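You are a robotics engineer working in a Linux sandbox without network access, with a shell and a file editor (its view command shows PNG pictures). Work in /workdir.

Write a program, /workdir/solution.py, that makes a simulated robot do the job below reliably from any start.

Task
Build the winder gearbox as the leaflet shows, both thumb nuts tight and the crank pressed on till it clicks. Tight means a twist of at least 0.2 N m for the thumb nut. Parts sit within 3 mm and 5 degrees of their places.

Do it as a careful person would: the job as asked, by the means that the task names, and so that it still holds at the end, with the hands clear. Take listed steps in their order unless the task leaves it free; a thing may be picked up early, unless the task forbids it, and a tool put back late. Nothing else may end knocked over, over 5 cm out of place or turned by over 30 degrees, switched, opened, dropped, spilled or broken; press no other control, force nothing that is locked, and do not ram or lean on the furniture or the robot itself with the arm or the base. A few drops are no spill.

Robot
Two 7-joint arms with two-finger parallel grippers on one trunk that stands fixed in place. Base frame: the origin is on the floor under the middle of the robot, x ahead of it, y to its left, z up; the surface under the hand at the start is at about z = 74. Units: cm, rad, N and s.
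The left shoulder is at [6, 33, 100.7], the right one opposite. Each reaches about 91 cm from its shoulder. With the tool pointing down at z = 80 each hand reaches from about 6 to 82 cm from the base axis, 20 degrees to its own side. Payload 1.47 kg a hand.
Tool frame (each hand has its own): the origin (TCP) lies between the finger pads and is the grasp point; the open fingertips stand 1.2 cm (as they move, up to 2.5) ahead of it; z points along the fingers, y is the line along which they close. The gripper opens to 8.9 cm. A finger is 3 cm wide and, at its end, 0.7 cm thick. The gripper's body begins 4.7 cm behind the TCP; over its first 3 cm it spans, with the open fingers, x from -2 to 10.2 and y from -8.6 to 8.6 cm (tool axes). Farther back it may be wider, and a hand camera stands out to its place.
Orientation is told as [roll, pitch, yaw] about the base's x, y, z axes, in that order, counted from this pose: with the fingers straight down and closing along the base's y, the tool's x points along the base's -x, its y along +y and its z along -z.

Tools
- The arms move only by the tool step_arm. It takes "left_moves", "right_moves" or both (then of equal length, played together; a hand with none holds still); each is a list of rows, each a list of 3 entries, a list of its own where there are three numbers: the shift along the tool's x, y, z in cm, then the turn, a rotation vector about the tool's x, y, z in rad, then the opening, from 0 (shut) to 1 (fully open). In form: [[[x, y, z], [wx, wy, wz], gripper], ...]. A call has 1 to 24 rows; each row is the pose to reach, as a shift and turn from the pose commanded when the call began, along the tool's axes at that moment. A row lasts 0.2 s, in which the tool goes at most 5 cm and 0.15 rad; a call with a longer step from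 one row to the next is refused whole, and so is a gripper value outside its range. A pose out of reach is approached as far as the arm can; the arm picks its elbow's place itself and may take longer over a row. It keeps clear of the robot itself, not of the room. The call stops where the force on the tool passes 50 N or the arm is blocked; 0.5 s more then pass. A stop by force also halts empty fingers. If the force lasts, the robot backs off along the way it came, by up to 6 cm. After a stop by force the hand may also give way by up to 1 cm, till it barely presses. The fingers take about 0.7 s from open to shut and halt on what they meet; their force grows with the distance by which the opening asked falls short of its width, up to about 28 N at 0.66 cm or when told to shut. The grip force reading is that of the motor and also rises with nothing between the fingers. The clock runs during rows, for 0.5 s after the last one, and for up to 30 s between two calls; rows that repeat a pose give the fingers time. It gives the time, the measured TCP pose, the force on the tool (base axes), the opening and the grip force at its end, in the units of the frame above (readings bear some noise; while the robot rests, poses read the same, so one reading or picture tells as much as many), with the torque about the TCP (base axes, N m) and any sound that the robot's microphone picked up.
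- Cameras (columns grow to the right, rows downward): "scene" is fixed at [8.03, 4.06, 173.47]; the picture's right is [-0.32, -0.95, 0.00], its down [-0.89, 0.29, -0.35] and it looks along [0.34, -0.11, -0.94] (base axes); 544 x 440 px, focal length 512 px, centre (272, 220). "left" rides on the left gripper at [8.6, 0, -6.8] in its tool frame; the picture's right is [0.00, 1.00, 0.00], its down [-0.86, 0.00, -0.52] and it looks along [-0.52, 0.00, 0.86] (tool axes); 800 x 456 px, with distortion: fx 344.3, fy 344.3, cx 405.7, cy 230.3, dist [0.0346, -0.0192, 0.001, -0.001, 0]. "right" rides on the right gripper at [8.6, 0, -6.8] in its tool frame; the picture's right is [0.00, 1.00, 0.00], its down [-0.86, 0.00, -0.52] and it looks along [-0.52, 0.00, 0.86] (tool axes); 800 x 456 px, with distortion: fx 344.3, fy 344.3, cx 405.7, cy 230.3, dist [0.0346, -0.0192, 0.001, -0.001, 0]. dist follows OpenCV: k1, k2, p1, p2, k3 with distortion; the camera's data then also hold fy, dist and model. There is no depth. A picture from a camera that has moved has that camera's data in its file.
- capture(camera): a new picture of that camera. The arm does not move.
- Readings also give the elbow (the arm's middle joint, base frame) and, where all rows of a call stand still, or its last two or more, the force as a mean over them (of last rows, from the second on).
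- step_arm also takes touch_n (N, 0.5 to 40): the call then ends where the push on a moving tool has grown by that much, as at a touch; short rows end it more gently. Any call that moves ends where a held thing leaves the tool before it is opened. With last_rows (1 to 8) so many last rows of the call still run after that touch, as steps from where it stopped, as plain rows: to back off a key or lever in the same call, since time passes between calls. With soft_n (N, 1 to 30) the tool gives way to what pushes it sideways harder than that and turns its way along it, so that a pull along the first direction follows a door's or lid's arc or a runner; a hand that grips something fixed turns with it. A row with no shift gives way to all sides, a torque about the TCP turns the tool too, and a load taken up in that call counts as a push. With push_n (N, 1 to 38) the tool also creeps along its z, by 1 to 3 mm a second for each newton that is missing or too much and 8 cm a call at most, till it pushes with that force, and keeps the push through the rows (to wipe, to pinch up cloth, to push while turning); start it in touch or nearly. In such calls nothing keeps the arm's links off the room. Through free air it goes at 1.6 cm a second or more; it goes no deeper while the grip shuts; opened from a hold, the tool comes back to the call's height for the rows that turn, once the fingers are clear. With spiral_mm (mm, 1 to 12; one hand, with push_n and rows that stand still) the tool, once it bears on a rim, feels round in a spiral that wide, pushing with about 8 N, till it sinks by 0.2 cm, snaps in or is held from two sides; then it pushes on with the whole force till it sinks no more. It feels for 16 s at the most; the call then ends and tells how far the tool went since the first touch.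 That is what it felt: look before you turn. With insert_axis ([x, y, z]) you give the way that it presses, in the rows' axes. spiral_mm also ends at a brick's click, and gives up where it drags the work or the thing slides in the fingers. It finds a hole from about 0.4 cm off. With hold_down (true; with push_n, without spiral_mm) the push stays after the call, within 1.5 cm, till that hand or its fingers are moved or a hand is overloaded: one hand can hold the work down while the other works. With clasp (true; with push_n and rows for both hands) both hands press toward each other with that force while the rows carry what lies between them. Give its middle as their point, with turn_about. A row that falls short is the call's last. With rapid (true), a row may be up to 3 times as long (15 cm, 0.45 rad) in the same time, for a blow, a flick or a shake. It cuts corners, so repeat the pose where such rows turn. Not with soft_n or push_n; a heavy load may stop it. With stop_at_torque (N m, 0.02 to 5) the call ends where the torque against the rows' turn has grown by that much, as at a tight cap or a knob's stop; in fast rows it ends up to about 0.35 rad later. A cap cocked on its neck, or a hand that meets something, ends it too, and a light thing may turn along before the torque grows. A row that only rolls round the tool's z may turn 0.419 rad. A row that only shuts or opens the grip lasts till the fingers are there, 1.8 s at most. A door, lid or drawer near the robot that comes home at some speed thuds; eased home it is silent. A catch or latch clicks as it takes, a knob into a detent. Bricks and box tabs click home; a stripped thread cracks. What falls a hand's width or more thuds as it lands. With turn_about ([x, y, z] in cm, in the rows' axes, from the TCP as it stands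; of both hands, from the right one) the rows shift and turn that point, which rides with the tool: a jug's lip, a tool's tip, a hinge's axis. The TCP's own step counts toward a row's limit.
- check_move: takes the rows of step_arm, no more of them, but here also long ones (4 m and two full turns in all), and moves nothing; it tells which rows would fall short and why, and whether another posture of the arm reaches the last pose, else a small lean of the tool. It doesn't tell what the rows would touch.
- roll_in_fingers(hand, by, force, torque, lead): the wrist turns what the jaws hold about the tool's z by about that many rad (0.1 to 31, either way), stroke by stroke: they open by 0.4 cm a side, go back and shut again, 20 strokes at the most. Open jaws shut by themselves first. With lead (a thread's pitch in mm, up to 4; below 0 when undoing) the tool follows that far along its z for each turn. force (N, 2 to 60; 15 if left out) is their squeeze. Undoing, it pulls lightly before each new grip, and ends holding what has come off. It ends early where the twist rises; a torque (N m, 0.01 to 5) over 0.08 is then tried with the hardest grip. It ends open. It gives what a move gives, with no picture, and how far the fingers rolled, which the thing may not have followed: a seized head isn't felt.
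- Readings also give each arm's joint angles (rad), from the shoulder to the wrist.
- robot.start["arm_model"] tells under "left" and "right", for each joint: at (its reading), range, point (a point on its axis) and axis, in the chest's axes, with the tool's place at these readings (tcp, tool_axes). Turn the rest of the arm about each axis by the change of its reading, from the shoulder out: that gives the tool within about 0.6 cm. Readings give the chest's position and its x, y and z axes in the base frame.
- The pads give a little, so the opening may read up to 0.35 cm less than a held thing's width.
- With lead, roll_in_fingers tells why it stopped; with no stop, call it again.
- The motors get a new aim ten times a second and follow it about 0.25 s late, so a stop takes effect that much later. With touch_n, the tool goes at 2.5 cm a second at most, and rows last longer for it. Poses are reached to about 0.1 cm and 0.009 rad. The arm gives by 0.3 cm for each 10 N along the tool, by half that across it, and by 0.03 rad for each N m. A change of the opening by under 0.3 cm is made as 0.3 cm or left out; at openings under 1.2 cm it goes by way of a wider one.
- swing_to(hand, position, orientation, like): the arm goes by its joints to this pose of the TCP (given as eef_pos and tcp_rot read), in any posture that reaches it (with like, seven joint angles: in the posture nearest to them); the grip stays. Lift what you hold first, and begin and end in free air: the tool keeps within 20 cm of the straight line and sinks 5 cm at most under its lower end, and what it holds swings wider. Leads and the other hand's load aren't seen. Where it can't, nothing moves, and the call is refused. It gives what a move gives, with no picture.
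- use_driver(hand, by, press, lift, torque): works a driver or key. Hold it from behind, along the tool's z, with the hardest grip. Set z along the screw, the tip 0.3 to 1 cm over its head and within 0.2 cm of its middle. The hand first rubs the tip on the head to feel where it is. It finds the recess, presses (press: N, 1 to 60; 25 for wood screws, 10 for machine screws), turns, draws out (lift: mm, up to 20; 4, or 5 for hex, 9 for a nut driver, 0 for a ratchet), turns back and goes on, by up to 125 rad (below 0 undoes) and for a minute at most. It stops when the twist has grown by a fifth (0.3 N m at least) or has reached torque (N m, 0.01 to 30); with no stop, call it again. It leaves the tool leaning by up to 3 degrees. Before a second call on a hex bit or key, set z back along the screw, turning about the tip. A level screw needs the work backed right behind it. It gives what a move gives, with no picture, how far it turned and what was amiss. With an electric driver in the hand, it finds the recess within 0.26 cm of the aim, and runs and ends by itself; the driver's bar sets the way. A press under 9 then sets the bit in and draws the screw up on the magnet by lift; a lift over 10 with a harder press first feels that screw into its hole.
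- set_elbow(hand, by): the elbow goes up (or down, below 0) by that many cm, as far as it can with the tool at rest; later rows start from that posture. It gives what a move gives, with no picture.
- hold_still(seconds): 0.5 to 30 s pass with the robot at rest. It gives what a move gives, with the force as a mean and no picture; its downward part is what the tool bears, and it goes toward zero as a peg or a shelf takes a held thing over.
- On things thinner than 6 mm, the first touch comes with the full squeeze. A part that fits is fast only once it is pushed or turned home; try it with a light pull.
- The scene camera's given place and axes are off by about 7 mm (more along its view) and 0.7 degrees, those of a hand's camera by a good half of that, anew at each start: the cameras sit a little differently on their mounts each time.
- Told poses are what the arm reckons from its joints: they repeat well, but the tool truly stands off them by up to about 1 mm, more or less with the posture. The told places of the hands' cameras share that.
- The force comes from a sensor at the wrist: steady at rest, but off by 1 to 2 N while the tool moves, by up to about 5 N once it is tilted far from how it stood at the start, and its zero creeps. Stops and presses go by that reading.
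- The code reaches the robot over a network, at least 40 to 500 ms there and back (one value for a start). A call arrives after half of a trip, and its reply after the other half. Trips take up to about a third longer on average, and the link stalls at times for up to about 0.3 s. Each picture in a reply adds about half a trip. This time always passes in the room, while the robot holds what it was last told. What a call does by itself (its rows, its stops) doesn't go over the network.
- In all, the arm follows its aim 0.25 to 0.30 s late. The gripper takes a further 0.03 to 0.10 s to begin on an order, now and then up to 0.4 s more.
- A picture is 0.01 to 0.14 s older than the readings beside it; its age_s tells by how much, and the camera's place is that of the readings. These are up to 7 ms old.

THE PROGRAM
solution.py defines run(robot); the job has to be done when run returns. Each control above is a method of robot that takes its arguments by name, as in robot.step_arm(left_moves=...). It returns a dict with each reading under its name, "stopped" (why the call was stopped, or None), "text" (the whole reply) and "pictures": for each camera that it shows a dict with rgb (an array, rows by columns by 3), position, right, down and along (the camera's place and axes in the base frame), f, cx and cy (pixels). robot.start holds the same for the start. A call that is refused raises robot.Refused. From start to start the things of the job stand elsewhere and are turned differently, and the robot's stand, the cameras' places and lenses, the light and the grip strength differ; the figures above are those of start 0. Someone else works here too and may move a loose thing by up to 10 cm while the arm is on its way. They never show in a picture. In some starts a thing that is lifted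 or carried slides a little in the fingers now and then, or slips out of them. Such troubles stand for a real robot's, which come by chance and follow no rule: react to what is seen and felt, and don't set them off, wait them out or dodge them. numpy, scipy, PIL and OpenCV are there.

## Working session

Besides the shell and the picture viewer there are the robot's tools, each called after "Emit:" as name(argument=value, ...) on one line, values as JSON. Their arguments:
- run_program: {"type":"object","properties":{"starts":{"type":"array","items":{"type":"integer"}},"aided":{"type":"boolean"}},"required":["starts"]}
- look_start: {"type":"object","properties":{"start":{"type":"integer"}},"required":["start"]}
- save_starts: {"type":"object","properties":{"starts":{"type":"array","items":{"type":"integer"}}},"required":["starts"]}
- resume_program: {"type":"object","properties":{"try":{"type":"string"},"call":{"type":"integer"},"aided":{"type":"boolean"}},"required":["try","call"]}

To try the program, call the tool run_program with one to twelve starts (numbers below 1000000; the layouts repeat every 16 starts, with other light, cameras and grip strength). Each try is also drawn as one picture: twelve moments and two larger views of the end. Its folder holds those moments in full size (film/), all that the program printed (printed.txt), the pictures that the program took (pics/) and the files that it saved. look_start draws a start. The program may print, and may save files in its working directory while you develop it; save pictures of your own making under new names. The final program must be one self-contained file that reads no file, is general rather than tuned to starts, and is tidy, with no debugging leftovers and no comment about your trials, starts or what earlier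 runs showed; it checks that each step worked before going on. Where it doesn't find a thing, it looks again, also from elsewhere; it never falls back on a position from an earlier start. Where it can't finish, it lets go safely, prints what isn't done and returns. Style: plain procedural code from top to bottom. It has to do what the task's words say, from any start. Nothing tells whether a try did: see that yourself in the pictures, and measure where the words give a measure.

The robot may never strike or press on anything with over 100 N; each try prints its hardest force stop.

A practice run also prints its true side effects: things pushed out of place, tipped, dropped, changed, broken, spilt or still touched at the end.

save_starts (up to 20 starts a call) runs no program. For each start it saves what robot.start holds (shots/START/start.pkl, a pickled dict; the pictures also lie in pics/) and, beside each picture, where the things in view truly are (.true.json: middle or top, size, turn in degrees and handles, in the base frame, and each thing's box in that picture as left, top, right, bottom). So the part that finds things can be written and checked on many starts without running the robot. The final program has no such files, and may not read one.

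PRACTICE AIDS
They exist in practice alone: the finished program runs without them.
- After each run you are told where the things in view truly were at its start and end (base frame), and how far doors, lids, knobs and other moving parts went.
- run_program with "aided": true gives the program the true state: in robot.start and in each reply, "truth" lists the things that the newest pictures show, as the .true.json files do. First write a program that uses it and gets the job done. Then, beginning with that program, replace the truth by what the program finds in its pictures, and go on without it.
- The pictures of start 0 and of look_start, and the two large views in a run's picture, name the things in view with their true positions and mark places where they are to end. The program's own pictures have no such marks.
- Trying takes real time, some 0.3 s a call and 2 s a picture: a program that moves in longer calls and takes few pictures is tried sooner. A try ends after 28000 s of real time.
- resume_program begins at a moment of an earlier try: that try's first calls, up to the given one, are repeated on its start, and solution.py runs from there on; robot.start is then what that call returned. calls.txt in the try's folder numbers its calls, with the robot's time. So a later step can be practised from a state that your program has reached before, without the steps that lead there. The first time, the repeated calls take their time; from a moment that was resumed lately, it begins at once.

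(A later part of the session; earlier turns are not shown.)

Emit:
run_program(starts=[427,428,429,430,431,432,433,434,435,436,437,438])

```text
start 427: the program ran to its end; ended at 1107 s after 513 calls; force stops 0; side effects: none; picture: runs/049_start427/film.png
truly, at the start (base frame, cm): crank gear middle [86.3, 21.2, 77.9], turned -180.0 degrees; double gear middle [57.5, 20.2, 77.3], turned 135.0 degrees; spool pinion middle [70.5, 20.3, 75.1], turned 111.0 degrees; ball bearing middle [64.3, -31.3, 74.4], turned 95.0 degrees; ball bearing middle [42.8, -14.1, 74.4], turned -52.0 degrees; ball bearing middle [71.6, -15.1, 74.4], turned -161.0 degrees; ball bearing middle [47.4, -26.3, 74.4], turned -85.0 degrees; ball bearing middle [66.5, -41.9, 74.4], turned -177.0 degrees; ball bearing middle [69.7, -28.1, 74.4], turned -107.0 degrees; bearing plate middle [49.5, -3.2, 74.4], turned 86.0 degrees; spacer tube middle [72.6, 25.4, 76.0], turned -54.0 degrees; spacer tube middle [71.2, 5.0, 76.0], turned -115.0 degrees; thumb nut middle [66.2, -22.2, 74.6], turned -72.0 degrees; thumb nut middle [54.1, -30.0, 74.6], turned 22.0 degrees; crank middle [48.6, 30.0, 74.9], turned 132.0 degrees; brown mailer right front ear middle [45.6, 51.8, 74.1], turned to -0.0 degrees (shut 90.0, open 0.0)
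truly, at the end (base frame, cm): crank gear middle [63.5, -3.3, 79.3], turned -61.0 degrees; double gear middle [63.5, -6.9, 78.3], turned 149.0 degrees; spool pinion middle [63.5, -10.6, 78.3], turned -117.0 degrees; ball bearing middle [63.5, -10.5, 80.8], turned -84.0 degrees; ball bearing middle [63.5, -10.6, 75.9], turned 122.0 degrees; ball bearing middle [63.5, -3.3, 80.8], turned 170.0 degrees; ball bearing middle [63.5, -6.9, 80.8], turned -146.0 degrees; ball bearing middle [63.5, -3.4, 75.9], turned 74.0 degrees; bearing plate middle [63.5, -6.9, 80.4], turned 90.0 degrees; spacer tube middle [63.6, 1.3, 78.0], turned 140.0 degrees; spacer tube middle [63.4, -15.2, 78.0], turned -41.0 degrees; thumb nut middle [63.4, -15.2, 81.5], turned -83.0 degrees; thumb nut middle [63.6, 1.2, 81.5], turned -81.0 degrees; crank middle [63.5, -5.4, 84.3], turned -90.0 degrees; red bracket middle [59.0, 36.2, 75.0], turned -98.0 degrees
truly, parts that move: brown mailer right front ear turns from 90 (shut) to 0 (open) degrees: -0 at the start, -0 to -0 on the way, -0 at the end
The gearbox is built: both thumb nuts are tight and the crank has clicked.

start 428: the program ran to its end; ended at 1244 s after 553 calls; force stops 0; side effects: none; picture: runs/049_start428/film.png
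truly, at the start (base frame, cm): crank gear middle [66.9, 24.3, 78.2], turned -58.0 degrees; double gear middle [72.5, 12.1, 77.0], turned -38.0 degrees; spool pinion middle [73.5, -5.5, 77.0], turned 124.0 degrees; ball bearing middle [54.7, -6.1, 74.4], turned 158.0 degrees; ball bearing middle [66.0, -28.8, 74.4], turned 16.0 degrees; ball bearing middle [53.0, -35.2, 74.4], turned -121.0 degrees; ball bearing middle [74.6, 2.6, 74.4], turned -163.0 degrees; ball bearing middle [73.9, -30.5, 74.4], turned -63.0 degrees; ball bearing middle [74.6, -16.8, 74.4], turned 90.0 degrees; bearing plate middle [53.7, 19.9, 74.4], turned 93.0 degrees; spacer tube middle [59.8, 24.3, 76.3], turned -107.0 degrees; spacer tube middle [73.2, 23.6, 76.0], turned 117.0 degrees; thumb nut middle [43.5, -22.8, 74.6], turned -153.0 degrees; thumb nut middle [55.7, -23.5, 74.6], turned -145.0 degrees; crank middle [45.4, 13.6, 74.9], turned 25.0 degrees; gear holder middle [64.0, 20.9, 74.7], turned -94.0 degrees
truly, at the end (base frame, cm): crank gear middle [63.6, -3.3, 79.3], turned -49.0 degrees; double gear middle [63.6, -6.9, 78.3], turned -24.0 degrees; spool pinion middle [63.6, -10.6, 78.3], turned -40.0 degrees; ball bearing middle [63.6, -10.6, 75.9], turned -76.0 degrees; ball bearing middle [63.6, -3.3, 75.9], turned -165.0 degrees; ball bearing middle [63.6, -7.0, 80.8], turned -105.0 degrees; ball bearing middle [63.6, -3.3, 80.8], turned 15.0 degrees; ball bearing middle [63.6, -10.6, 80.8], turned 115.0 degrees; bearing plate middle [63.6, -7.0, 80.4], turned 90.0 degrees; spacer tube middle [63.5, -15.1, 78.0], turned -33.0 degrees; spacer tube middle [63.6, 1.2, 78.0], turned -48.0 degrees; thumb nut middle [63.6, 1.3, 81.5], turned 132.0 degrees; thumb nut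 middle [63.5, -15.1, 81.5], turned 11.0 degrees; crank middle [63.6, -5.4, 84.3], turned -90.0 degrees; brown mailer right inner wall middle [54.5, 44.9, 74.1], turned to 0.0 degrees (shut 90.0, open 0.0); red bracket middle [59.0, 36.2, 75.0], turned -98.0 degrees
truly, parts that move: brown mailer right front ear turns from 90 (shut) to 0 (open) degrees: -0 at the start, -0 to -0 on the way, -0 at the end; brown mailer right inner wall turns from 90 (shut) to 0 (open) degrees: 0 at the start, 0 to 0 on the way, 0 at the end
The gearbox is built: both thumb nuts are tight and the crank has clicked.

start 429: the program ran to its end; ended at 938 s after 447 calls; force stops 0; side effects: none; picture: runs/049_start429/film.png
truly, at the start (base frame, cm): crank gear middle [36.6, -9.0, 77.9], turned -35.0 degrees; double gear middle [73.2, 13.5, 77.0], turned -24.0 degrees; spool pinion middle [41.8, 23.6, 75.1], turned -144.0 degrees; ball bearing middle [55.0, -30.0, 74.4], turned 56.0 degrees; ball bearing middle [63.8, -34.0, 74.4], turned -172.0 degrees; ball bearing middle [50.4, -41.3, 74.4], turned -119.0 degrees; ball bearing middle [45.8, -34.3, 74.4], turned 44.0 degrees; ball bearing middle [44.3, -7.9, 74.4], turned -111.0 degrees; ball bearing middle [73.6, -42.3, 74.4], turned 71.0 degrees; bearing plate middle [37.9, 15.8, 74.4], turned -90.0 degrees; spacer tube middle [39.5, 0.4, 76.0], turned -155.0 degrees; spacer tube middle [43.4, 16.4, 76.0], turned -130.0 degrees; thumb nut middle [41.6, -18.7, 74.6], turned -150.0 degrees; thumb nut middle [33.4, -24.0, 74.6], turned -92.0 degrees; crank middle [70.0, 26.6, 74.9], turned 139.0 degrees; gearbox base middle [53.5, -12.0, 77.8], turned -90.0 degrees
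truly, at the end (base frame, cm): crank gear middle [53.3, -8.4, 79.3], turned -154.0 degrees; double gear middle [53.4, -12.0, 78.3], turned -20.0 degrees; spool pinion middle [53.3, -15.6, 78.3], turned 153.0 degrees; ball bearing middle [53.3, -15.6, 80.8], turned 48.0 degrees; ball bearing middle [53.4, -12.0, 80.8], turned -107.0 degrees; ball bearing middle [53.3, -8.4, 75.9], turned -135.0 degrees; ball bearing middle [53.3, -15.6, 75.9], turned 24.0 degrees; ball bearing middle [53.3, -8.4, 80.8], turned 105.0 degrees; bearing plate middle [53.4, -12.0, 80.4], turned -90.0 degrees; spacer tube middle [53.3, -20.2, 78.0], turned -20.0 degrees; spacer tube middle [53.4, -3.8, 78.0], turned 79.0 degrees; thumb nut middle [53.3, -20.2, 81.5], turned -15.0 degrees; thumb nut middle [53.4, -3.8, 81.5], turned 162.0 degrees; crank middle [53.3, -10.5, 84.3], turned -90.0 degrees; blue pulley middle [57.5, 38.2, 75.0], turned -90.0 degrees; gearbox base middle [53.4, -12.0, 77.8], turned -90.0 degrees
truly, parts that move: brown mailer right front ear turns from 90 (shut) to 0 (open) degrees: -0 at the start, -0 to -0 on the way, -0 at the end; brown mailer right wall top turns from 90 (shut) to 0 (open) degrees: 0 at the start, 0 to 0 on the way, 0 at the end; brown mailer right inner wall turns from 90 (shut) to 0 (open) degrees: 0 at the start, 0 to 0 on the way, 0 at the end
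The gearbox is built: both thumb nuts are tight and the crank has clicked.

start 430: the program ran to its end; ended at 934 s after 444 calls; force stops 0; side effects: none; picture: runs/049_start430/film.png
truly, at the start (base frame, cm): crank gear middle [34.9, 20.2, 77.9], turned 19.0 degrees; double gear middle [66.6, 19.0, 77.0], turned 167.0 degrees; spool pinion middle [54.0, 6.8, 77.3], turned -35.0 degrees; ball bearing middle [41.0, -13.7, 74.4], turned -53.0 degrees; ball bearing middle [61.5, -42.9, 74.4], turned -19.0 degrees; ball bearing middle [43.4, -20.3, 74.4], turned 82.0 degrees; ball bearing middle [42.7, -53.9, 74.4], turned -137.0 degrees; ball bearing middle [59.0, -33.6, 74.4], turned 5.0 degrees; ball bearing middle [47.0, -38.5, 74.4], turned 100.0 degrees; bearing plate middle [42.4, 1.9, 74.4], turned -90.0 degrees; spacer tube middle [46.5, 18.1, 76.0], turned 121.0 degrees; spacer tube middle [61.3, -13.1, 76.0], turned 138.0 degrees; thumb nut middle [44.5, -30.1, 74.6], turned 21.0 degrees; thumb nut middle [34.5, -35.4, 74.6], turned -33.0 degrees; crank middle [34.8, -6.7, 74.9], turned 64.0 degrees; gear holder middle [55.4, 8.2, 74.7], turned -94.0 degrees
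truly, at the end (base frame, cm): crank gear middle [53.5, -13.5, 79.3], turned 33.0 degrees; double gear middle [53.4, -17.1, 78.3], turned -10.0 degrees; spool pinion middle [53.4, -20.7, 78.3], turned 106.0 degrees; ball bearing middle [53.4, -17.1, 80.8], turned -7.0 degrees; ball bearing middle [53.4, -20.7, 75.9], turned 68.0 degrees; ball bearing middle [53.5, -13.5, 80.8], turned -157.0 degrees; ball bearing middle [53.5, -13.5, 75.9], turned -165.0 degrees; ball bearing middle [53.4, -20.7, 80.8], turned -78.0 degrees; bearing plate middle [53.4, -17.1, 80.4], turned -90.0 degrees; spacer tube middle [53.5, -8.9, 78.0], turned -29.0 degrees; spacer tube middle [53.4, -25.3, 78.0], turned -73.0 degrees; thumb nut middle [53.4, -25.3, 81.5], turned -171.0 degrees; thumb nut middle [53.5, -8.9, 81.5], turned -121.0 degrees; crank middle [53.5, -15.6, 84.3], turned -90.0 degrees; brown mailer right outer wall middle [44.5, 41.3, 74.1], turned to 0.0 degrees (shut 90.0, open 0.0); brown mailer right wall top middle [44.5, 38.0, 74.1], turned to 0.0 degrees (shut 90.0, open 0.0)
truly, parts that move: brown mailer right outer wall turns from 90 (shut) to 0 (open) degrees: 0 at the start, 0 to 0 on the way, 0 at the end; brown mailer right wall top turns from 90 (shut) to 0 (open) degrees: 0 at the start, 0 to 0 on the way, 0 at the end; brown mailer right front ear turns from 90 (shut) to 0 (open) degrees: -0 at the start, -0 to -0 on the way, -0 at the end
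The gearbox is built: both thumb nuts are tight and the crank has clicked.

start 431: the program ran to its end; ended at 1175 s after 480 calls; force stops 0; side effects: none; picture: runs/049_start431/film.png
truly, at the start (base frame, cm): crank gear middle [43.3, 9.5, 77.9], turned 84.0 degrees; double gear middle [55.5, 29.0, 77.0], turned 178.0 degrees; spool pinion middle [75.5, 29.1, 77.0], turned -167.0 degrees; ball bearing middle [55.5, -30.5, 74.4], turned 5.0 degrees; ball bearing middle [57.1, -23.3, 74.4], turned -119.0 degrees; ball bearing middle [60.3, -43.0, 74.4], turned -72.0 degrees; ball bearing middle [50.7, -17.6, 74.4], turned -57.0 degrees; ball bearing middle [74.4, -43.0, 74.4], turned -124.0 degrees; ball bearing middle [63.2, -30.3, 74.4], turned -130.0 degrees; bearing plate middle [52.9, 15.3, 74.4], turned -90.0 degrees; spacer tube middle [84.8, 15.4, 76.0], turned -95.0 degrees; spacer tube middle [73.3, 2.5, 76.0], turned 38.0 degrees; thumb nut middle [55.3, -40.7, 74.6], turned -15.0 degrees; thumb nut middle [70.0, -33.7, 74.6], turned 0.0 degrees; crank middle [51.1, -6.0, 74.9], turned 74.0 degrees; gearbox base middle [63.5, -7.0, 77.8], turned -90.0 degrees
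truly, at the end (base frame, cm): crank gear middle [63.5, -3.4, 79.3], turned -64.0 degrees; double gear middle [63.6, -7.0, 78.3], turned -171.0 degrees; spool pinion middle [63.6, -10.6, 78.3], turned -105.0 degrees; ball bearing middle [63.6, -10.7, 80.8], turned -173.0 degrees; ball bearing middle [63.6, -7.0, 80.8], turned -75.0 degrees; ball bearing middle [63.6, -10.6, 75.9], turned -75.0 degrees; ball bearing middle [63.5, -3.4, 80.8], turned 48.0 degrees; ball bearing middle [63.5, -3.4, 75.9], turned 44.0 degrees; bearing plate middle [63.6, -7.0, 80.4], turned -90.0 degrees; spacer tube middle [63.5, 1.2, 78.0], turned 40.0 degrees; spacer tube middle [63.6, -15.2, 78.0], turned 83.0 degrees; thumb nut middle [63.5, 1.2, 81.5], turned 109.0 degrees; thumb nut middle [63.5, -15.2, 81.5], turned -175.0 degrees; crank middle [63.6, -5.5, 84.3], turned -89.0 degrees; brown mailer right front ear middle [45.6, 51.8, 74.1], turned to -0.0 degrees (shut 90.0, open 0.0); brown mailer right inner wall middle [54.5, 44.9, 74.1], turned to 0.0 degrees (shut 90.0, open 0.0)
truly, parts that move: brown mailer right front ear turns from 90 (shut) to 0 (open) degrees: -0 at the start, -0 to -0 on the way, -0 at the end; brown mailer right inner wall turns from 90 (shut) to 0 (open) degrees: 0 at the start, 0 to 0 on the way, 0 at the end
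The gearbox is built: both thumb nuts are tight and the crank has clicked.

start 432: the program ran to its end; ended at 1156 s after 513 calls; force stops 0; side effects: none; picture: runs/049_start432/film.png
truly, at the start (base frame, cm): crank gear middle [67.8, 23.0, 77.9], turned 9.0 degrees; double gear middle [48.2, 28.7, 77.0], turned 162.0 degrees; spool pinion middle [47.5, 18.3, 77.3], turned -5.0 degrees; ball bearing middle [32.3, -27.7, 74.4], turned 153.0 degrees; ball bearing middle [38.7, -14.9, 74.4], turned 76.0 degrees; ball bearing middle [32.0, -36.5, 74.4], turned 152.0 degrees; ball bearing middle [45.0, -31.0, 74.4], turned 55.0 degrees; ball bearing middle [52.0, -26.3, 74.4], turned -136.0 degrees; ball bearing middle [57.6, -9.4, 74.4], turned -50.0 degrees; bearing plate middle [37.5, 12.0, 74.4], turned -92.0 degrees; spacer tube middle [37.5, -6.1, 76.0], turned 173.0 degrees; spacer tube middle [57.5, 12.8, 76.0], turned 134.0 degrees; thumb nut middle [28.1, -6.1, 74.6], turned -164.0 degrees; thumb nut middle [47.9, -43.2, 74.6], turned -137.0 degrees; crank middle [32.7, 27.9, 74.9], turned -94.0 degrees; gear holder middle [47.3, 16.4, 74.7], turned -87.0 degrees
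truly, at the end (base frame, cm): crank gear middle [48.4, -3.5, 79.3], turned -155.0 degrees; double gear middle [48.4, -7.1, 78.3], turned 159.0 degrees; spool pinion middle [48.5, -10.7, 78.3], turned 43.0 degrees; ball bearing middle [48.5, -10.7, 80.8], turned -26.0 degrees; ball bearing middle [48.5, -7.1, 75.9], turned 114.0 degrees; ball bearing middle [48.5, -7.1, 80.8], turned 180.0 degrees; ball bearing middle [48.5, -3.5, 80.8], turned -62.0 degrees; ball bearing middle [48.5, -10.8, 75.9], turned -104.0 degrees; bearing plate middle [48.4, -7.1, 80.4], turned 90.0 degrees; spacer tube middle [48.4, -15.3, 78.0], turned -53.0 degrees; thumb nut middle [48.4, -15.3, 81.5], turned -37.0 degrees; thumb nut middle [48.5, 1.1, 81.5], turned -56.0 degrees; crank middle [48.5, -5.5, 84.3], turned -89.0 degrees; brown mailer right inner wall middle [39.5, 44.8, 74.1], turned to 0.0 degrees (shut 90.0, open 0.0); red bracket middle [44.0, 36.2, 75.0], turned -98.0 degrees; brown mailer right wall top middle [39.5, 48.0, 74.1], turned to 0.0 degrees (shut 90.0, open 0.0)
truly, parts that move: brown mailer right inner wall turns from 90 (shut) to 0 (open) degrees: 0 at the start, 0 to 0 on the way, 0 at the end; brown mailer right wall top turns from 90 (shut) to 0 (open) degrees: 0 at the start, 0 to 0 on the way, 0 at the end
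The gearbox is built: both thumb nuts are tight and the crank has clicked.

start 433: the program ran to its end; ended at 1042 s after 463 calls; force stops 0; side effects: none; picture: runs/049_start433/film.png
truly, at the start (base frame, cm): crank gear middle [65.0, 17.5, 77.9], turned -100.0 degrees; double gear middle [62.1, 9.5, 77.4], turned -85.0 degrees; spool pinion middle [74.2, 16.7, 77.0], turned -128.0 degrees; ball bearing middle [45.7, -18.0, 74.4], turned 39.0 degrees; ball bearing middle [70.8, -26.0, 74.4], turned -157.0 degrees; ball bearing middle [52.4, -37.7, 74.4], turned 42.0 degrees; ball bearing middle [48.4, -30.1, 74.4], turned 154.0 degrees; ball bearing middle [50.0, -23.7, 74.4], turned 113.0 degrees; ball bearing middle [44.3, -38.8, 74.4], turned 11.0 degrees; bearing plate middle [47.7, 10.0, 74.4], turned -91.0 degrees; spacer tube middle [37.2, -11.2, 76.0], turned 61.0 degrees; spacer tube middle [67.5, -2.8, 76.0], turned -121.0 degrees; thumb nut middle [38.3, -20.3, 74.6], turned -43.0 degrees; thumb nut middle [62.4, -47.0, 74.6], turned -131.0 degrees; crank middle [46.8, -6.4, 74.9], turned -98.0 degrees; gear holder middle [58.2, 16.9, 74.7], turned -85.0 degrees
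truly, at the end (base frame, cm): crank gear middle [58.3, -8.4, 79.3], turned 97.0 degrees; double gear middle [58.3, -12.0, 78.3], turned -47.0 degrees; spool pinion middle [58.3, -15.6, 78.3], turned 36.0 degrees; ball bearing middle [58.3, -15.6, 75.9], turned 16.0 degrees; ball bearing middle [58.4, -8.4, 75.9], turned 14.0 degrees; ball bearing middle [58.3, -12.0, 80.8], turned 55.0 degrees; ball bearing middle [58.3, -15.6, 80.8], turned -44.0 degrees; ball bearing middle [58.4, -8.4, 80.8], turned -165.0 degrees; bearing plate middle [58.4, -12.0, 80.4], turned -90.0 degrees; spacer tube middle [58.3, -3.8, 78.0], turned -165.0 degrees; spacer tube middle [58.3, -20.2, 78.0], turned 29.0 degrees; thumb nut middle [58.4, -20.2, 81.5], turned -161.0 degrees; thumb nut middle [58.3, -3.8, 81.5], turned -74.0 degrees; crank middle [58.4, -10.5, 84.3], turned -89.0 degrees; brown mailer right inner wall middle [49.5, 39.8, 74.1], turned to 0.0 degrees (shut 90.0, open 0.0); gearbox base middle [58.4, -12.0, 77.8], turned -90.0 degrees
truly, parts that move: brown mailer right front ear turns from 90 (shut) to 0 (open) degrees: -0 at the start, -0 to -0 on the way, -0 at the end; brown mailer right inner wall turns from 90 (shut) to 0 (open) degrees: 0 at the start, 0 to 0 on the way, 0 at the end
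The gearbox is built: both thumb nuts are tight and the crank has clicked.

start 434: the program ran to its end; ended at 1055 s after 482 calls; force stops 0; side effects: none; picture: runs/049_start434/film.png
truly, at the start (base frame, cm): crank gear middle [67.2, -0.9, 77.9], turned 98.0 degrees; double gear middle [39.1, -11.6, 77.0], turned -70.0 degrees; spool pinion middle [77.5, 14.6, 77.0], turned 176.0 degrees; ball bearing middle [71.8, -43.0, 74.4], turned 95.0 degrees; ball bearing middle [59.4, -53.5, 74.4], turned -38.0 degrees; ball bearing middle [56.8, -43.1, 74.4], turned 177.0 degrees; ball bearing middle [48.0, -54.1, 74.4], turned 16.0 degrees; ball bearing middle [46.7, -42.0, 74.4], turned -45.0 degrees; ball bearing middle [66.7, -23.2, 74.4], turned -157.0 degrees; bearing plate middle [48.7, 3.5, 74.4], turned -90.0 degrees; spacer tube middle [67.8, -17.2, 76.0], turned -149.0 degrees; spacer tube middle [69.3, 14.0, 76.0], turned -86.0 degrees; thumb nut middle [38.2, -22.5, 74.6], turned 168.0 degrees; thumb nut middle [55.4, -35.6, 74.6], turned -93.0 degrees; crank middle [40.8, -2.2, 74.9], turned 53.0 degrees; gear holder middle [59.2, 7.9, 74.7], turned -90.0 degrees
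truly, at the end (base frame, cm): crank gear middle [58.4, -13.5, 79.3], turned -97.0 degrees; double gear middle [58.4, -17.1, 78.3], turned -108.0 degrees; spool pinion middle [58.4, -20.7, 78.3], turned 7.0 degrees; ball bearing middle [58.4, -20.7, 80.8], turned -84.0 degrees; ball bearing middle [58.5, -17.1, 80.8], turned -40.0 degrees; ball bearing middle [58.4, -13.5, 80.8], turned 0.0 degrees; ball bearing middle [58.4, -13.5, 75.9], turned 144.0 degrees; ball bearing middle [58.4, -20.7, 75.9], turned 128.0 degrees; bearing plate middle [58.4, -17.1, 80.4], turned -90.0 degrees; spacer tube middle [58.4, -25.3, 78.0], turned 15.0 degrees; spacer tube middle [58.5, -8.9, 78.0], turned 109.0 degrees; thumb nut middle [58.5, -8.9, 81.5], turned 66.0 degrees; thumb nut middle [58.4, -25.3, 81.5], turned 73.0 degrees; crank middle [58.4, -15.5, 84.3], turned -89.0 degrees; brown mailer right inner wall middle [49.5, 34.9, 74.1], turned to 0.0 degrees (shut 90.0, open 0.0); red bracket middle [54.0, 26.2, 75.0], turned -98.0 degrees
truly, parts that move: brown mailer right front ear turns from 90 (shut) to 0 (open) degrees: -0 at the start, -0 to -0 on the way, -0 at the end; brown mailer right inner wall turns from 90 (shut) to 0 (open) degrees: 0 at the start, 0 to 0 on the way, 0 at the end; brown mailer front wall turns from 90 (shut) to 0 (open) degrees: 0 at the start, 0 to 0 on the way, 0 at the end; brown mailer right wall top turns from 90 (shut) to 0 (open) degrees: 0 at the start, 0 to 0 on the way, 0 at the end; brown mailer right outer wall turns from 90 (shut) to 0 (open) degrees: 0 at the start, 0 to 0 on the way, 0 at the end
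The gearbox is built: both thumb nuts are tight and the crank has clicked.

start 435: the program ran to its end; ended at 943 s after 447 calls; force stops 0; side effects: none; picture: runs/049_start435/film.png
truly, at the start (base frame, cm): crank gear middle [55.7, 22.0, 78.2], turned 23.0 degrees; double gear middle [47.2, -10.1, 77.0], turned -170.0 degrees; spool pinion middle [44.7, 23.0, 77.0], turned -168.0 degrees; ball bearing middle [50.3, -23.5, 74.4], turned -36.0 degrees; ball bearing middle [63.0, -21.3, 74.4], turned 175.0 degrees; ball bearing middle [55.4, -34.5, 74.4], turned 64.0 degrees; ball bearing middle [43.7, -22.4, 74.4], turned -2.0 degrees; ball bearing middle [73.8, -34.3, 74.4], turned -84.0 degrees; ball bearing middle [60.8, -32.7, 74.4], turned 64.0 degrees; bearing plate middle [44.4, 9.3, 74.4], turned -78.0 degrees; spacer tube middle [72.7, 20.9, 76.0], turned -50.0 degrees; spacer tube middle [59.3, 34.1, 76.0], turned 82.0 degrees; thumb nut middle [71.6, -5.7, 74.6], turned 51.0 degrees; thumb nut middle [45.8, -33.3, 74.6], turned -127.0 degrees; crank middle [45.9, 30.7, 74.9], turned -91.0 degrees; gearbox base middle [58.5, -7.0, 77.8], turned -90.0 degrees
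truly, at the end (base frame, cm): crank gear middle [58.5, -3.3, 79.3], turned -142.0 degrees; double gear middle [58.5, -6.9, 78.3], turned 162.0 degrees; spool pinion middle [58.5, -10.6, 78.3], turned 36.0 degrees; ball bearing middle [58.5, -6.9, 75.9], turned -44.0 degrees; ball bearing middle [58.5, -10.6, 75.9], turned 170.0 degrees; ball bearing middle [58.5, -6.9, 80.8], turned 75.0 degrees; ball bearing middle [58.5, -3.3, 75.9], turned -124.0 degrees; ball bearing middle [58.5, -3.3, 80.8], turned 103.0 degrees; ball bearing middle [58.5, -10.5, 80.8], turned -82.0 degrees; bearing plate middle [58.5, -6.9, 80.4], turned -90.0 degrees; spacer tube middle [58.5, -15.1, 78.0], turned 24.0 degrees; spacer tube middle [58.6, 1.2, 78.0], turned -98.0 degrees; thumb nut middle [58.5, -15.1, 81.5], turned -173.0 degrees; thumb nut middle [58.6, 1.3, 81.5], turned 117.0 degrees; crank middle [58.5, -5.4, 84.3], turned -91.0 degrees; brown mailer right inner wall middle [49.5, 44.9, 74.1], turned to 0.0 degrees (shut 90.0, open 0.0)
truly, parts that move: brown mailer right front ear turns from 90 (shut) to 0 (open) degrees: -0 at the start, -0 to -0 on the way, -0 at the end; brown mailer right inner wall turns from 90 (shut) to 0 (open) degrees: 0 at the start, 0 to 0 on the way, 0 at the end; brown mailer right wall top turns from 90 (shut) to 0 (open) degrees: 0 at the start, 0 to 0 on the way, 0 at the end
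The gearbox is built: both thumb nuts are tight and the crank has clicked.

start 436: the program ran to its end; ended at 1017 s after 491 calls; force stops 0; side effects: none; picture: runs/049_start436/film.png
truly, at the start (base frame, cm): crank gear middle [62.0, 14.6, 76.1], turned 140.0 degrees; double gear middle [73.6, 12.1, 77.0], turned -76.0 degrees; spool pinion middle [66.9, 7.2, 77.0], turned 89.0 degrees; ball bearing middle [65.5, -13.0, 74.4], turned 169.0 degrees; ball bearing middle [34.3, -27.8, 74.4], turned -41.0 degrees; ball bearing middle [36.6, -12.7, 74.4], turned 129.0 degrees; ball bearing middle [58.6, -41.1, 74.4], turned 175.0 degrees; ball bearing middle [61.9, -33.0, 74.4], turned -70.0 degrees; ball bearing middle [41.4, -31.7, 74.4], turned -123.0 degrees; bearing plate middle [36.5, 6.7, 74.4], turned -100.0 degrees; spacer tube middle [45.2, -12.1, 76.0], turned 37.0 degrees; spacer tube middle [61.6, -22.1, 76.0], turned -55.0 degrees; thumb nut middle [38.6, -49.8, 74.6], turned -175.0 degrees; thumb nut middle [49.8, -37.0, 74.6], turned 139.0 degrees; crank middle [68.5, -1.7, 74.9], turned -79.0 degrees; gear holder middle [49.9, 9.3, 74.7], turned -84.0 degrees
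truly, at the end (base frame, cm): crank gear middle [53.5, -13.6, 79.3], turned -156.0 degrees; double gear middle [53.5, -17.1, 78.3], turned -109.0 degrees; spool pinion middle [53.5, -20.8, 78.3], turned 157.0 degrees; ball bearing middle [53.5, -20.8, 75.9], turned 135.0 degrees; ball bearing middle [53.5, -17.1, 80.8], turned -24.0 degrees; ball bearing middle [53.5, -13.6, 80.8], turned 15.0 degrees; ball bearing middle [53.5, -13.5, 75.9], turned 126.0 degrees; ball bearing middle [53.5, -20.8, 80.8], turned 26.0 degrees; bearing plate middle [53.5, -17.1, 80.4], turned -90.0 degrees; spacer tube middle [53.5, -9.0, 78.0], turned -158.0 degrees; spacer tube middle [53.4, -25.4, 78.0], turned 111.0 degrees; thumb nut middle [53.5, -9.0, 81.5], turned -155.0 degrees; thumb nut middle [53.4, -25.4, 81.5], turned -50.0 degrees; crank middle [53.5, -15.6, 84.3], turned -90.0 degrees; brown mailer right front ear middle [35.6, 41.8, 74.1], turned to -0.0 degrees (shut 90.0, open 0.0); brown mailer right outer wall middle [44.5, 41.2, 74.1], turned to 0.0 degrees (shut 90.0, open 0.0)
truly, parts that move: brown mailer right outer wall turns from 90 (shut) to 0 (open) degrees: 0 at the start, 0 to 0 on the way, 0 at the end; brown mailer right wall top turns from 90 (shut) to 0 (open) degrees: 0 at the start, 0 to 0 on the way, 0 at the end; brown mailer right inner wall turns from 90 (shut) to 0 (open) degrees: 0 at the start, 0 to 0 on the way, 0 at the end; brown mailer right front ear turns from 90 (shut) to 0 (open) degrees: -0 at the start, -0 to -0 on the way, -0 at the end
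The gearbox is built: both thumb nuts are tight and the crank has clicked.

start 437: the program ran to its end; ended at 922 s after 446 calls; force stops 0; side effects: none; picture: runs/049_start437/film.png
truly, at the start (base frame, cm): crank gear middle [34.6, 20.5, 77.9], turned -80.0 degrees; double gear middle [58.7, 6.6, 76.8], turned -150.0 degrees; spool pinion middle [35.9, 12.4, 77.0], turned 145.0 degrees; ball bearing middle [62.1, -25.2, 74.4], turned 37.0 degrees; ball bearing middle [51.8, -37.5, 74.4], turned 50.0 degrees; ball bearing middle [49.7, -24.2, 74.4], turned 71.0 degrees; ball bearing middle [41.3, -24.4, 74.4], turned 99.0 degrees; ball bearing middle [37.0, -16.6, 74.4], turned -90.0 degrees; ball bearing middle [44.8, -33.3, 74.4], turned -71.0 degrees; bearing plate middle [32.3, -4.2, 74.4], turned -119.0 degrees; spacer tube middle [55.0, 35.9, 76.0], turned -6.0 degrees; spacer tube middle [56.8, 31.6, 76.0], turned 164.0 degrees; thumb nut middle [62.2, -18.1, 74.6], turned -109.0 degrees; thumb nut middle [41.2, -39.6, 74.6], turned -153.0 degrees; crank middle [49.3, 11.5, 75.2], turned 17.0 degrees; gear holder middle [51.9, 16.9, 74.7], turned -75.0 degrees
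truly, at the end (base frame, cm): crank gear middle [48.4, -3.5, 79.3], turned 127.0 degrees; double gear middle [48.4, -7.0, 78.3], turned -136.0 degrees; spool pinion middle [48.3, -10.7, 78.3], turned -121.0 degrees; ball bearing middle [48.3, -10.7, 80.8], turned -163.0 degrees; ball bearing middle [48.4, -3.5, 80.8], turned 74.0 degrees; ball bearing middle [48.4, -3.4, 75.9], turned -167.0 degrees; ball bearing middle [48.3, -10.7, 75.9], turned -30.0 degrees; ball bearing middle [48.4, -7.0, 80.8], turned 35.0 degrees; bearing plate middle [48.4, -7.1, 80.4], turned 89.0 degrees; spacer tube middle [48.5, 1.2, 78.0], turned 173.0 degrees; spacer tube middle [48.2, -15.2, 78.0], turned -16.0 degrees; thumb nut middle [48.3, -15.2, 81.5], turned 44.0 degrees; thumb nut middle [48.5, 1.2, 81.5], turned -29.0 degrees; crank middle [48.4, -5.6, 84.3], turned -91.0 degrees; brown mailer right inner wall middle [39.5, 44.8, 74.1], turned to 0.0 degrees (shut 90.0, open 0.0); red bracket middle [44.0, 36.2, 75.0], turned -98.0 degrees
truly, parts that move: brown mailer right inner wall turns from 90 (shut) to 0 (open) degrees: 0 at the start, 0 to 0 on the way, 0 at the end
The gearbox is built: both thumb nuts are tight and the crank has clicked.

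start 438: the program ran to its end; ended at 1407 s after 569 calls; force stops 0; side effects: none; picture: runs/049_start438/film.png
truly, at the start (base frame, cm): crank gear middle [66.5, 11.5, 78.2], turned -142.0 degrees; double gear middle [54.3, 21.6, 77.0], turned -13.0 degrees; spool pinion middle [88.9, 18.1, 77.0], turned -157.0 degrees; ball bearing middle [64.9, -34.5, 74.4], turned -46.0 degrees; ball bearing middle [58.1, -36.4, 74.4], turned 11.0 degrees; ball bearing middle [76.7, -39.7, 74.4], turned -104.0 degrees; ball bearing middle [58.1, 2.2, 74.4], turned -178.0 degrees; ball bearing middle [79.8, -5.3, 74.4], turned 157.0 degrees; ball bearing middle [79.8, -24.0, 74.4], turned 28.0 degrees; bearing plate middle [51.8, -13.1, 74.4], turned 125.0 degrees; spacer tube middle [52.3, 1.4, 76.0], turned -48.0 degrees; spacer tube middle [66.6, 30.9, 76.0], turned -179.0 degrees; thumb nut middle [61.9, -26.6, 74.6], turned -167.0 degrees; thumb nut middle [79.4, -15.9, 74.6], turned -9.0 degrees; crank middle [54.8, 12.2, 74.9], turned 147.0 degrees; gear holder middle [70.0, 16.4, 74.7], turned -98.0 degrees
truly, at the end (base frame, cm): crank gear middle [68.7, -3.4, 79.3], turned 175.0 degrees; double gear middle [68.6, -7.0, 78.3], turned -52.0 degrees; spool pinion middle [68.7, -10.6, 78.3], turned -103.0 degrees; ball bearing middle [68.7, -3.4, 75.9], turned -158.0 degrees; ball bearing middle [68.7, -3.4, 80.8], turned 45.0 degrees; ball bearing middle [68.6, -10.6, 75.9], turned 116.0 degrees; ball bearing middle [68.7, -10.6, 80.8], turned -89.0 degrees; ball bearing middle [68.7, -7.0, 80.8], turned -48.0 degrees; bearing plate middle [68.7, -7.0, 80.4], turned 90.0 degrees; spacer tube middle [68.6, -15.2, 78.0], turned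 99.0 degrees; spacer tube middle [68.7, 1.2, 78.0], turned 1.0 degrees; thumb nut middle [68.6, -15.2, 81.5], turned 3.0 degrees; thumb nut middle [68.7, 1.2, 81.5], turned -17.0 degrees; crank middle [68.7, -5.5, 84.3], turned -90.0 degrees; red bracket middle [64.0, 36.2, 75.0], turned -98.0 degrees
truly, parts that move: brown mailer right front ear turns from 90 (shut) to 0 (open) degrees: -0 at the start, -0 to -0 on the way, -0 at the end
The gearbox is built: both thumb nuts are tight and the crank has clicked.
```

```bash
cd /workdir; cp -r src work/src_049; for d in runs/049_*; do echo $d; grep -E "^>> Tr|^>> While|CPU|CRASH" $d/log.txt | uniq -c; grep " roll " $d/log.txt | sed -E 's/.*lead.: 1.25\} //; s/ q .*//' | tr '\n' ';'; echo; grep -c "set_ " $d/log.txt; done
```

```text
runs/049_start427
      1 >> Trouble: the bearing has slipped out of the fingers.
      1 >> Trouble: the thumb nut has slipped out of the fingers.
      1 CPU 53.71173457
 fingers rolled: 17.628 | strokes: 7;the twist at the wrist rose to the torque asked for fingers rolled: 5.76 | strokes: 4; fingers rolled: 18.85 | strokes: 7;the twist at the wrist rose to the torque asked for fingers rolled: 3.857 | strokes: 5;
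0
runs/049_start428
      1 >> Trouble: the crank gear has slipped out of the fingers.
      1 >> Trouble: the bearing has slipped out of the fingers.
      1 CPU 102.81435858
 fingers rolled: 17.628 | strokes: 7;the twist at the wrist rose to the torque asked for fingers rolled: 4.957 | strokes: 5; fingers rolled: 16.057 | strokes: 6;the twist at the wrist rose to the torque asked for fingers rolled: 6.754 | strokes: 6;
0
runs/049_start429
      1 CPU 40.557635768
 fingers rolled: 17.802 | strokes: 7;the twist at the wrist rose to the torque asked for fingers rolled: 4.957 | strokes: 5; fingers rolled: 19.024 | strokes: 7;the twist at the wrist rose to the torque asked for fingers rolled: 7.365 | strokes: 8;
0
runs/049_start430
      1 CPU 49.418368537
 fingers rolled: 17.977 | strokes: 7;the twist at the wrist rose to the torque asked for fingers rolled: 4.765 | strokes: 5; fingers rolled: 19.199 | strokes: 7;the twist at the wrist rose to the torque asked for fingers rolled: 3.421 | strokes: 5;
0
runs/049_start431
      1 CPU 53.571268316
 fingers rolled: 17.628 | strokes: 7;the twist at the wrist rose to the torque asked for fingers rolled: 5.376 | strokes: 5; fingers rolled: 18.85 | strokes: 7;the twist at the wrist rose to the torque asked for fingers rolled: 3.857 | strokes: 4;
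0
runs/049_start432
      1 >> Trouble: the bearing has slipped out of the fingers.
      1 >> Trouble: the plate has slipped out of the fingers.
      1 >> Trouble: the thumb nut has slipped out of the fingers.
      1 CPU 65.133691708
 fingers rolled: 17.628 | strokes: 7;the twist at the wrist rose to the torque asked for fingers rolled: 5.393 | strokes: 5; fingers rolled: 16.581 | strokes: 6;the twist at the wrist rose to the torque asked for fingers rolled: 6.318 | strokes: 6;
0
runs/049_start433
      1 >> Trouble: the thumb nut has slipped out of the fingers.
      1 CPU 48.251409057
 fingers rolled: 17.802 | strokes: 7;the twist at the wrist rose to the torque asked for fingers rolled: 4.957 | strokes: 5; fingers rolled: 19.024 | strokes: 7;the twist at the wrist rose to the torque asked for fingers rolled: 8.36 | strokes: 8;
0
runs/049_start434
      1 CPU 56.734831261
 fingers rolled: 17.802 | strokes: 7;the twist at the wrist rose to the torque asked for fingers rolled: 4.957 | strokes: 5; fingers rolled: 19.199 | strokes: 7;the twist at the wrist rose to the torque asked for fingers rolled: 3.473 | strokes: 4;
0
runs/049_start435
      1 CPU 47.789717962
 fingers rolled: 17.628 | strokes: 7;the twist at the wrist rose to the torque asked for fingers rolled: 5.76 | strokes: 4; fingers rolled: 18.85 | strokes: 7;the twist at the wrist rose to the torque asked for fingers rolled: 4.625 | strokes: 5;
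0
runs/049_start436
      1 >> Trouble: the bearing has slipped out of the fingers.
      1 >> Trouble: the plate has slipped out of the fingers.
      1 CPU 58.942660118
 fingers rolled: 17.977 | strokes: 7;the twist at the wrist rose to the torque asked for fingers rolled: 4.922 | strokes: 5; fingers rolled: 19.199 | strokes: 7;the twist at the wrist rose to the torque asked for fingers rolled: 4.084 | strokes: 4;
0
runs/049_start437
      1 >> Trouble: the double gear is not where it was.
      1 CPU 50.552490252
 fingers rolled: 17.628 | strokes: 7;the twist at the wrist rose to the torque asked for fingers rolled: 5.166 | strokes: 5; fingers rolled: 18.85 | strokes: 7;the twist at the wrist rose to the torque asked for fingers rolled: 4.067 | strokes: 5;
0
runs/049_start438
      1 >> Trouble: the bearing has slipped out of the fingers.
      1 CPU 75.080559862
 fingers rolled: 17.453 | strokes: 7;the twist at the wrist rose to the torque asked for fingers rolled: 5.376 | strokes: 5; fingers rolled: 15.882 | strokes: 6;the twist at the wrist rose to the torque asked for fingers rolled: 7.156 | strokes: 6;
0
```

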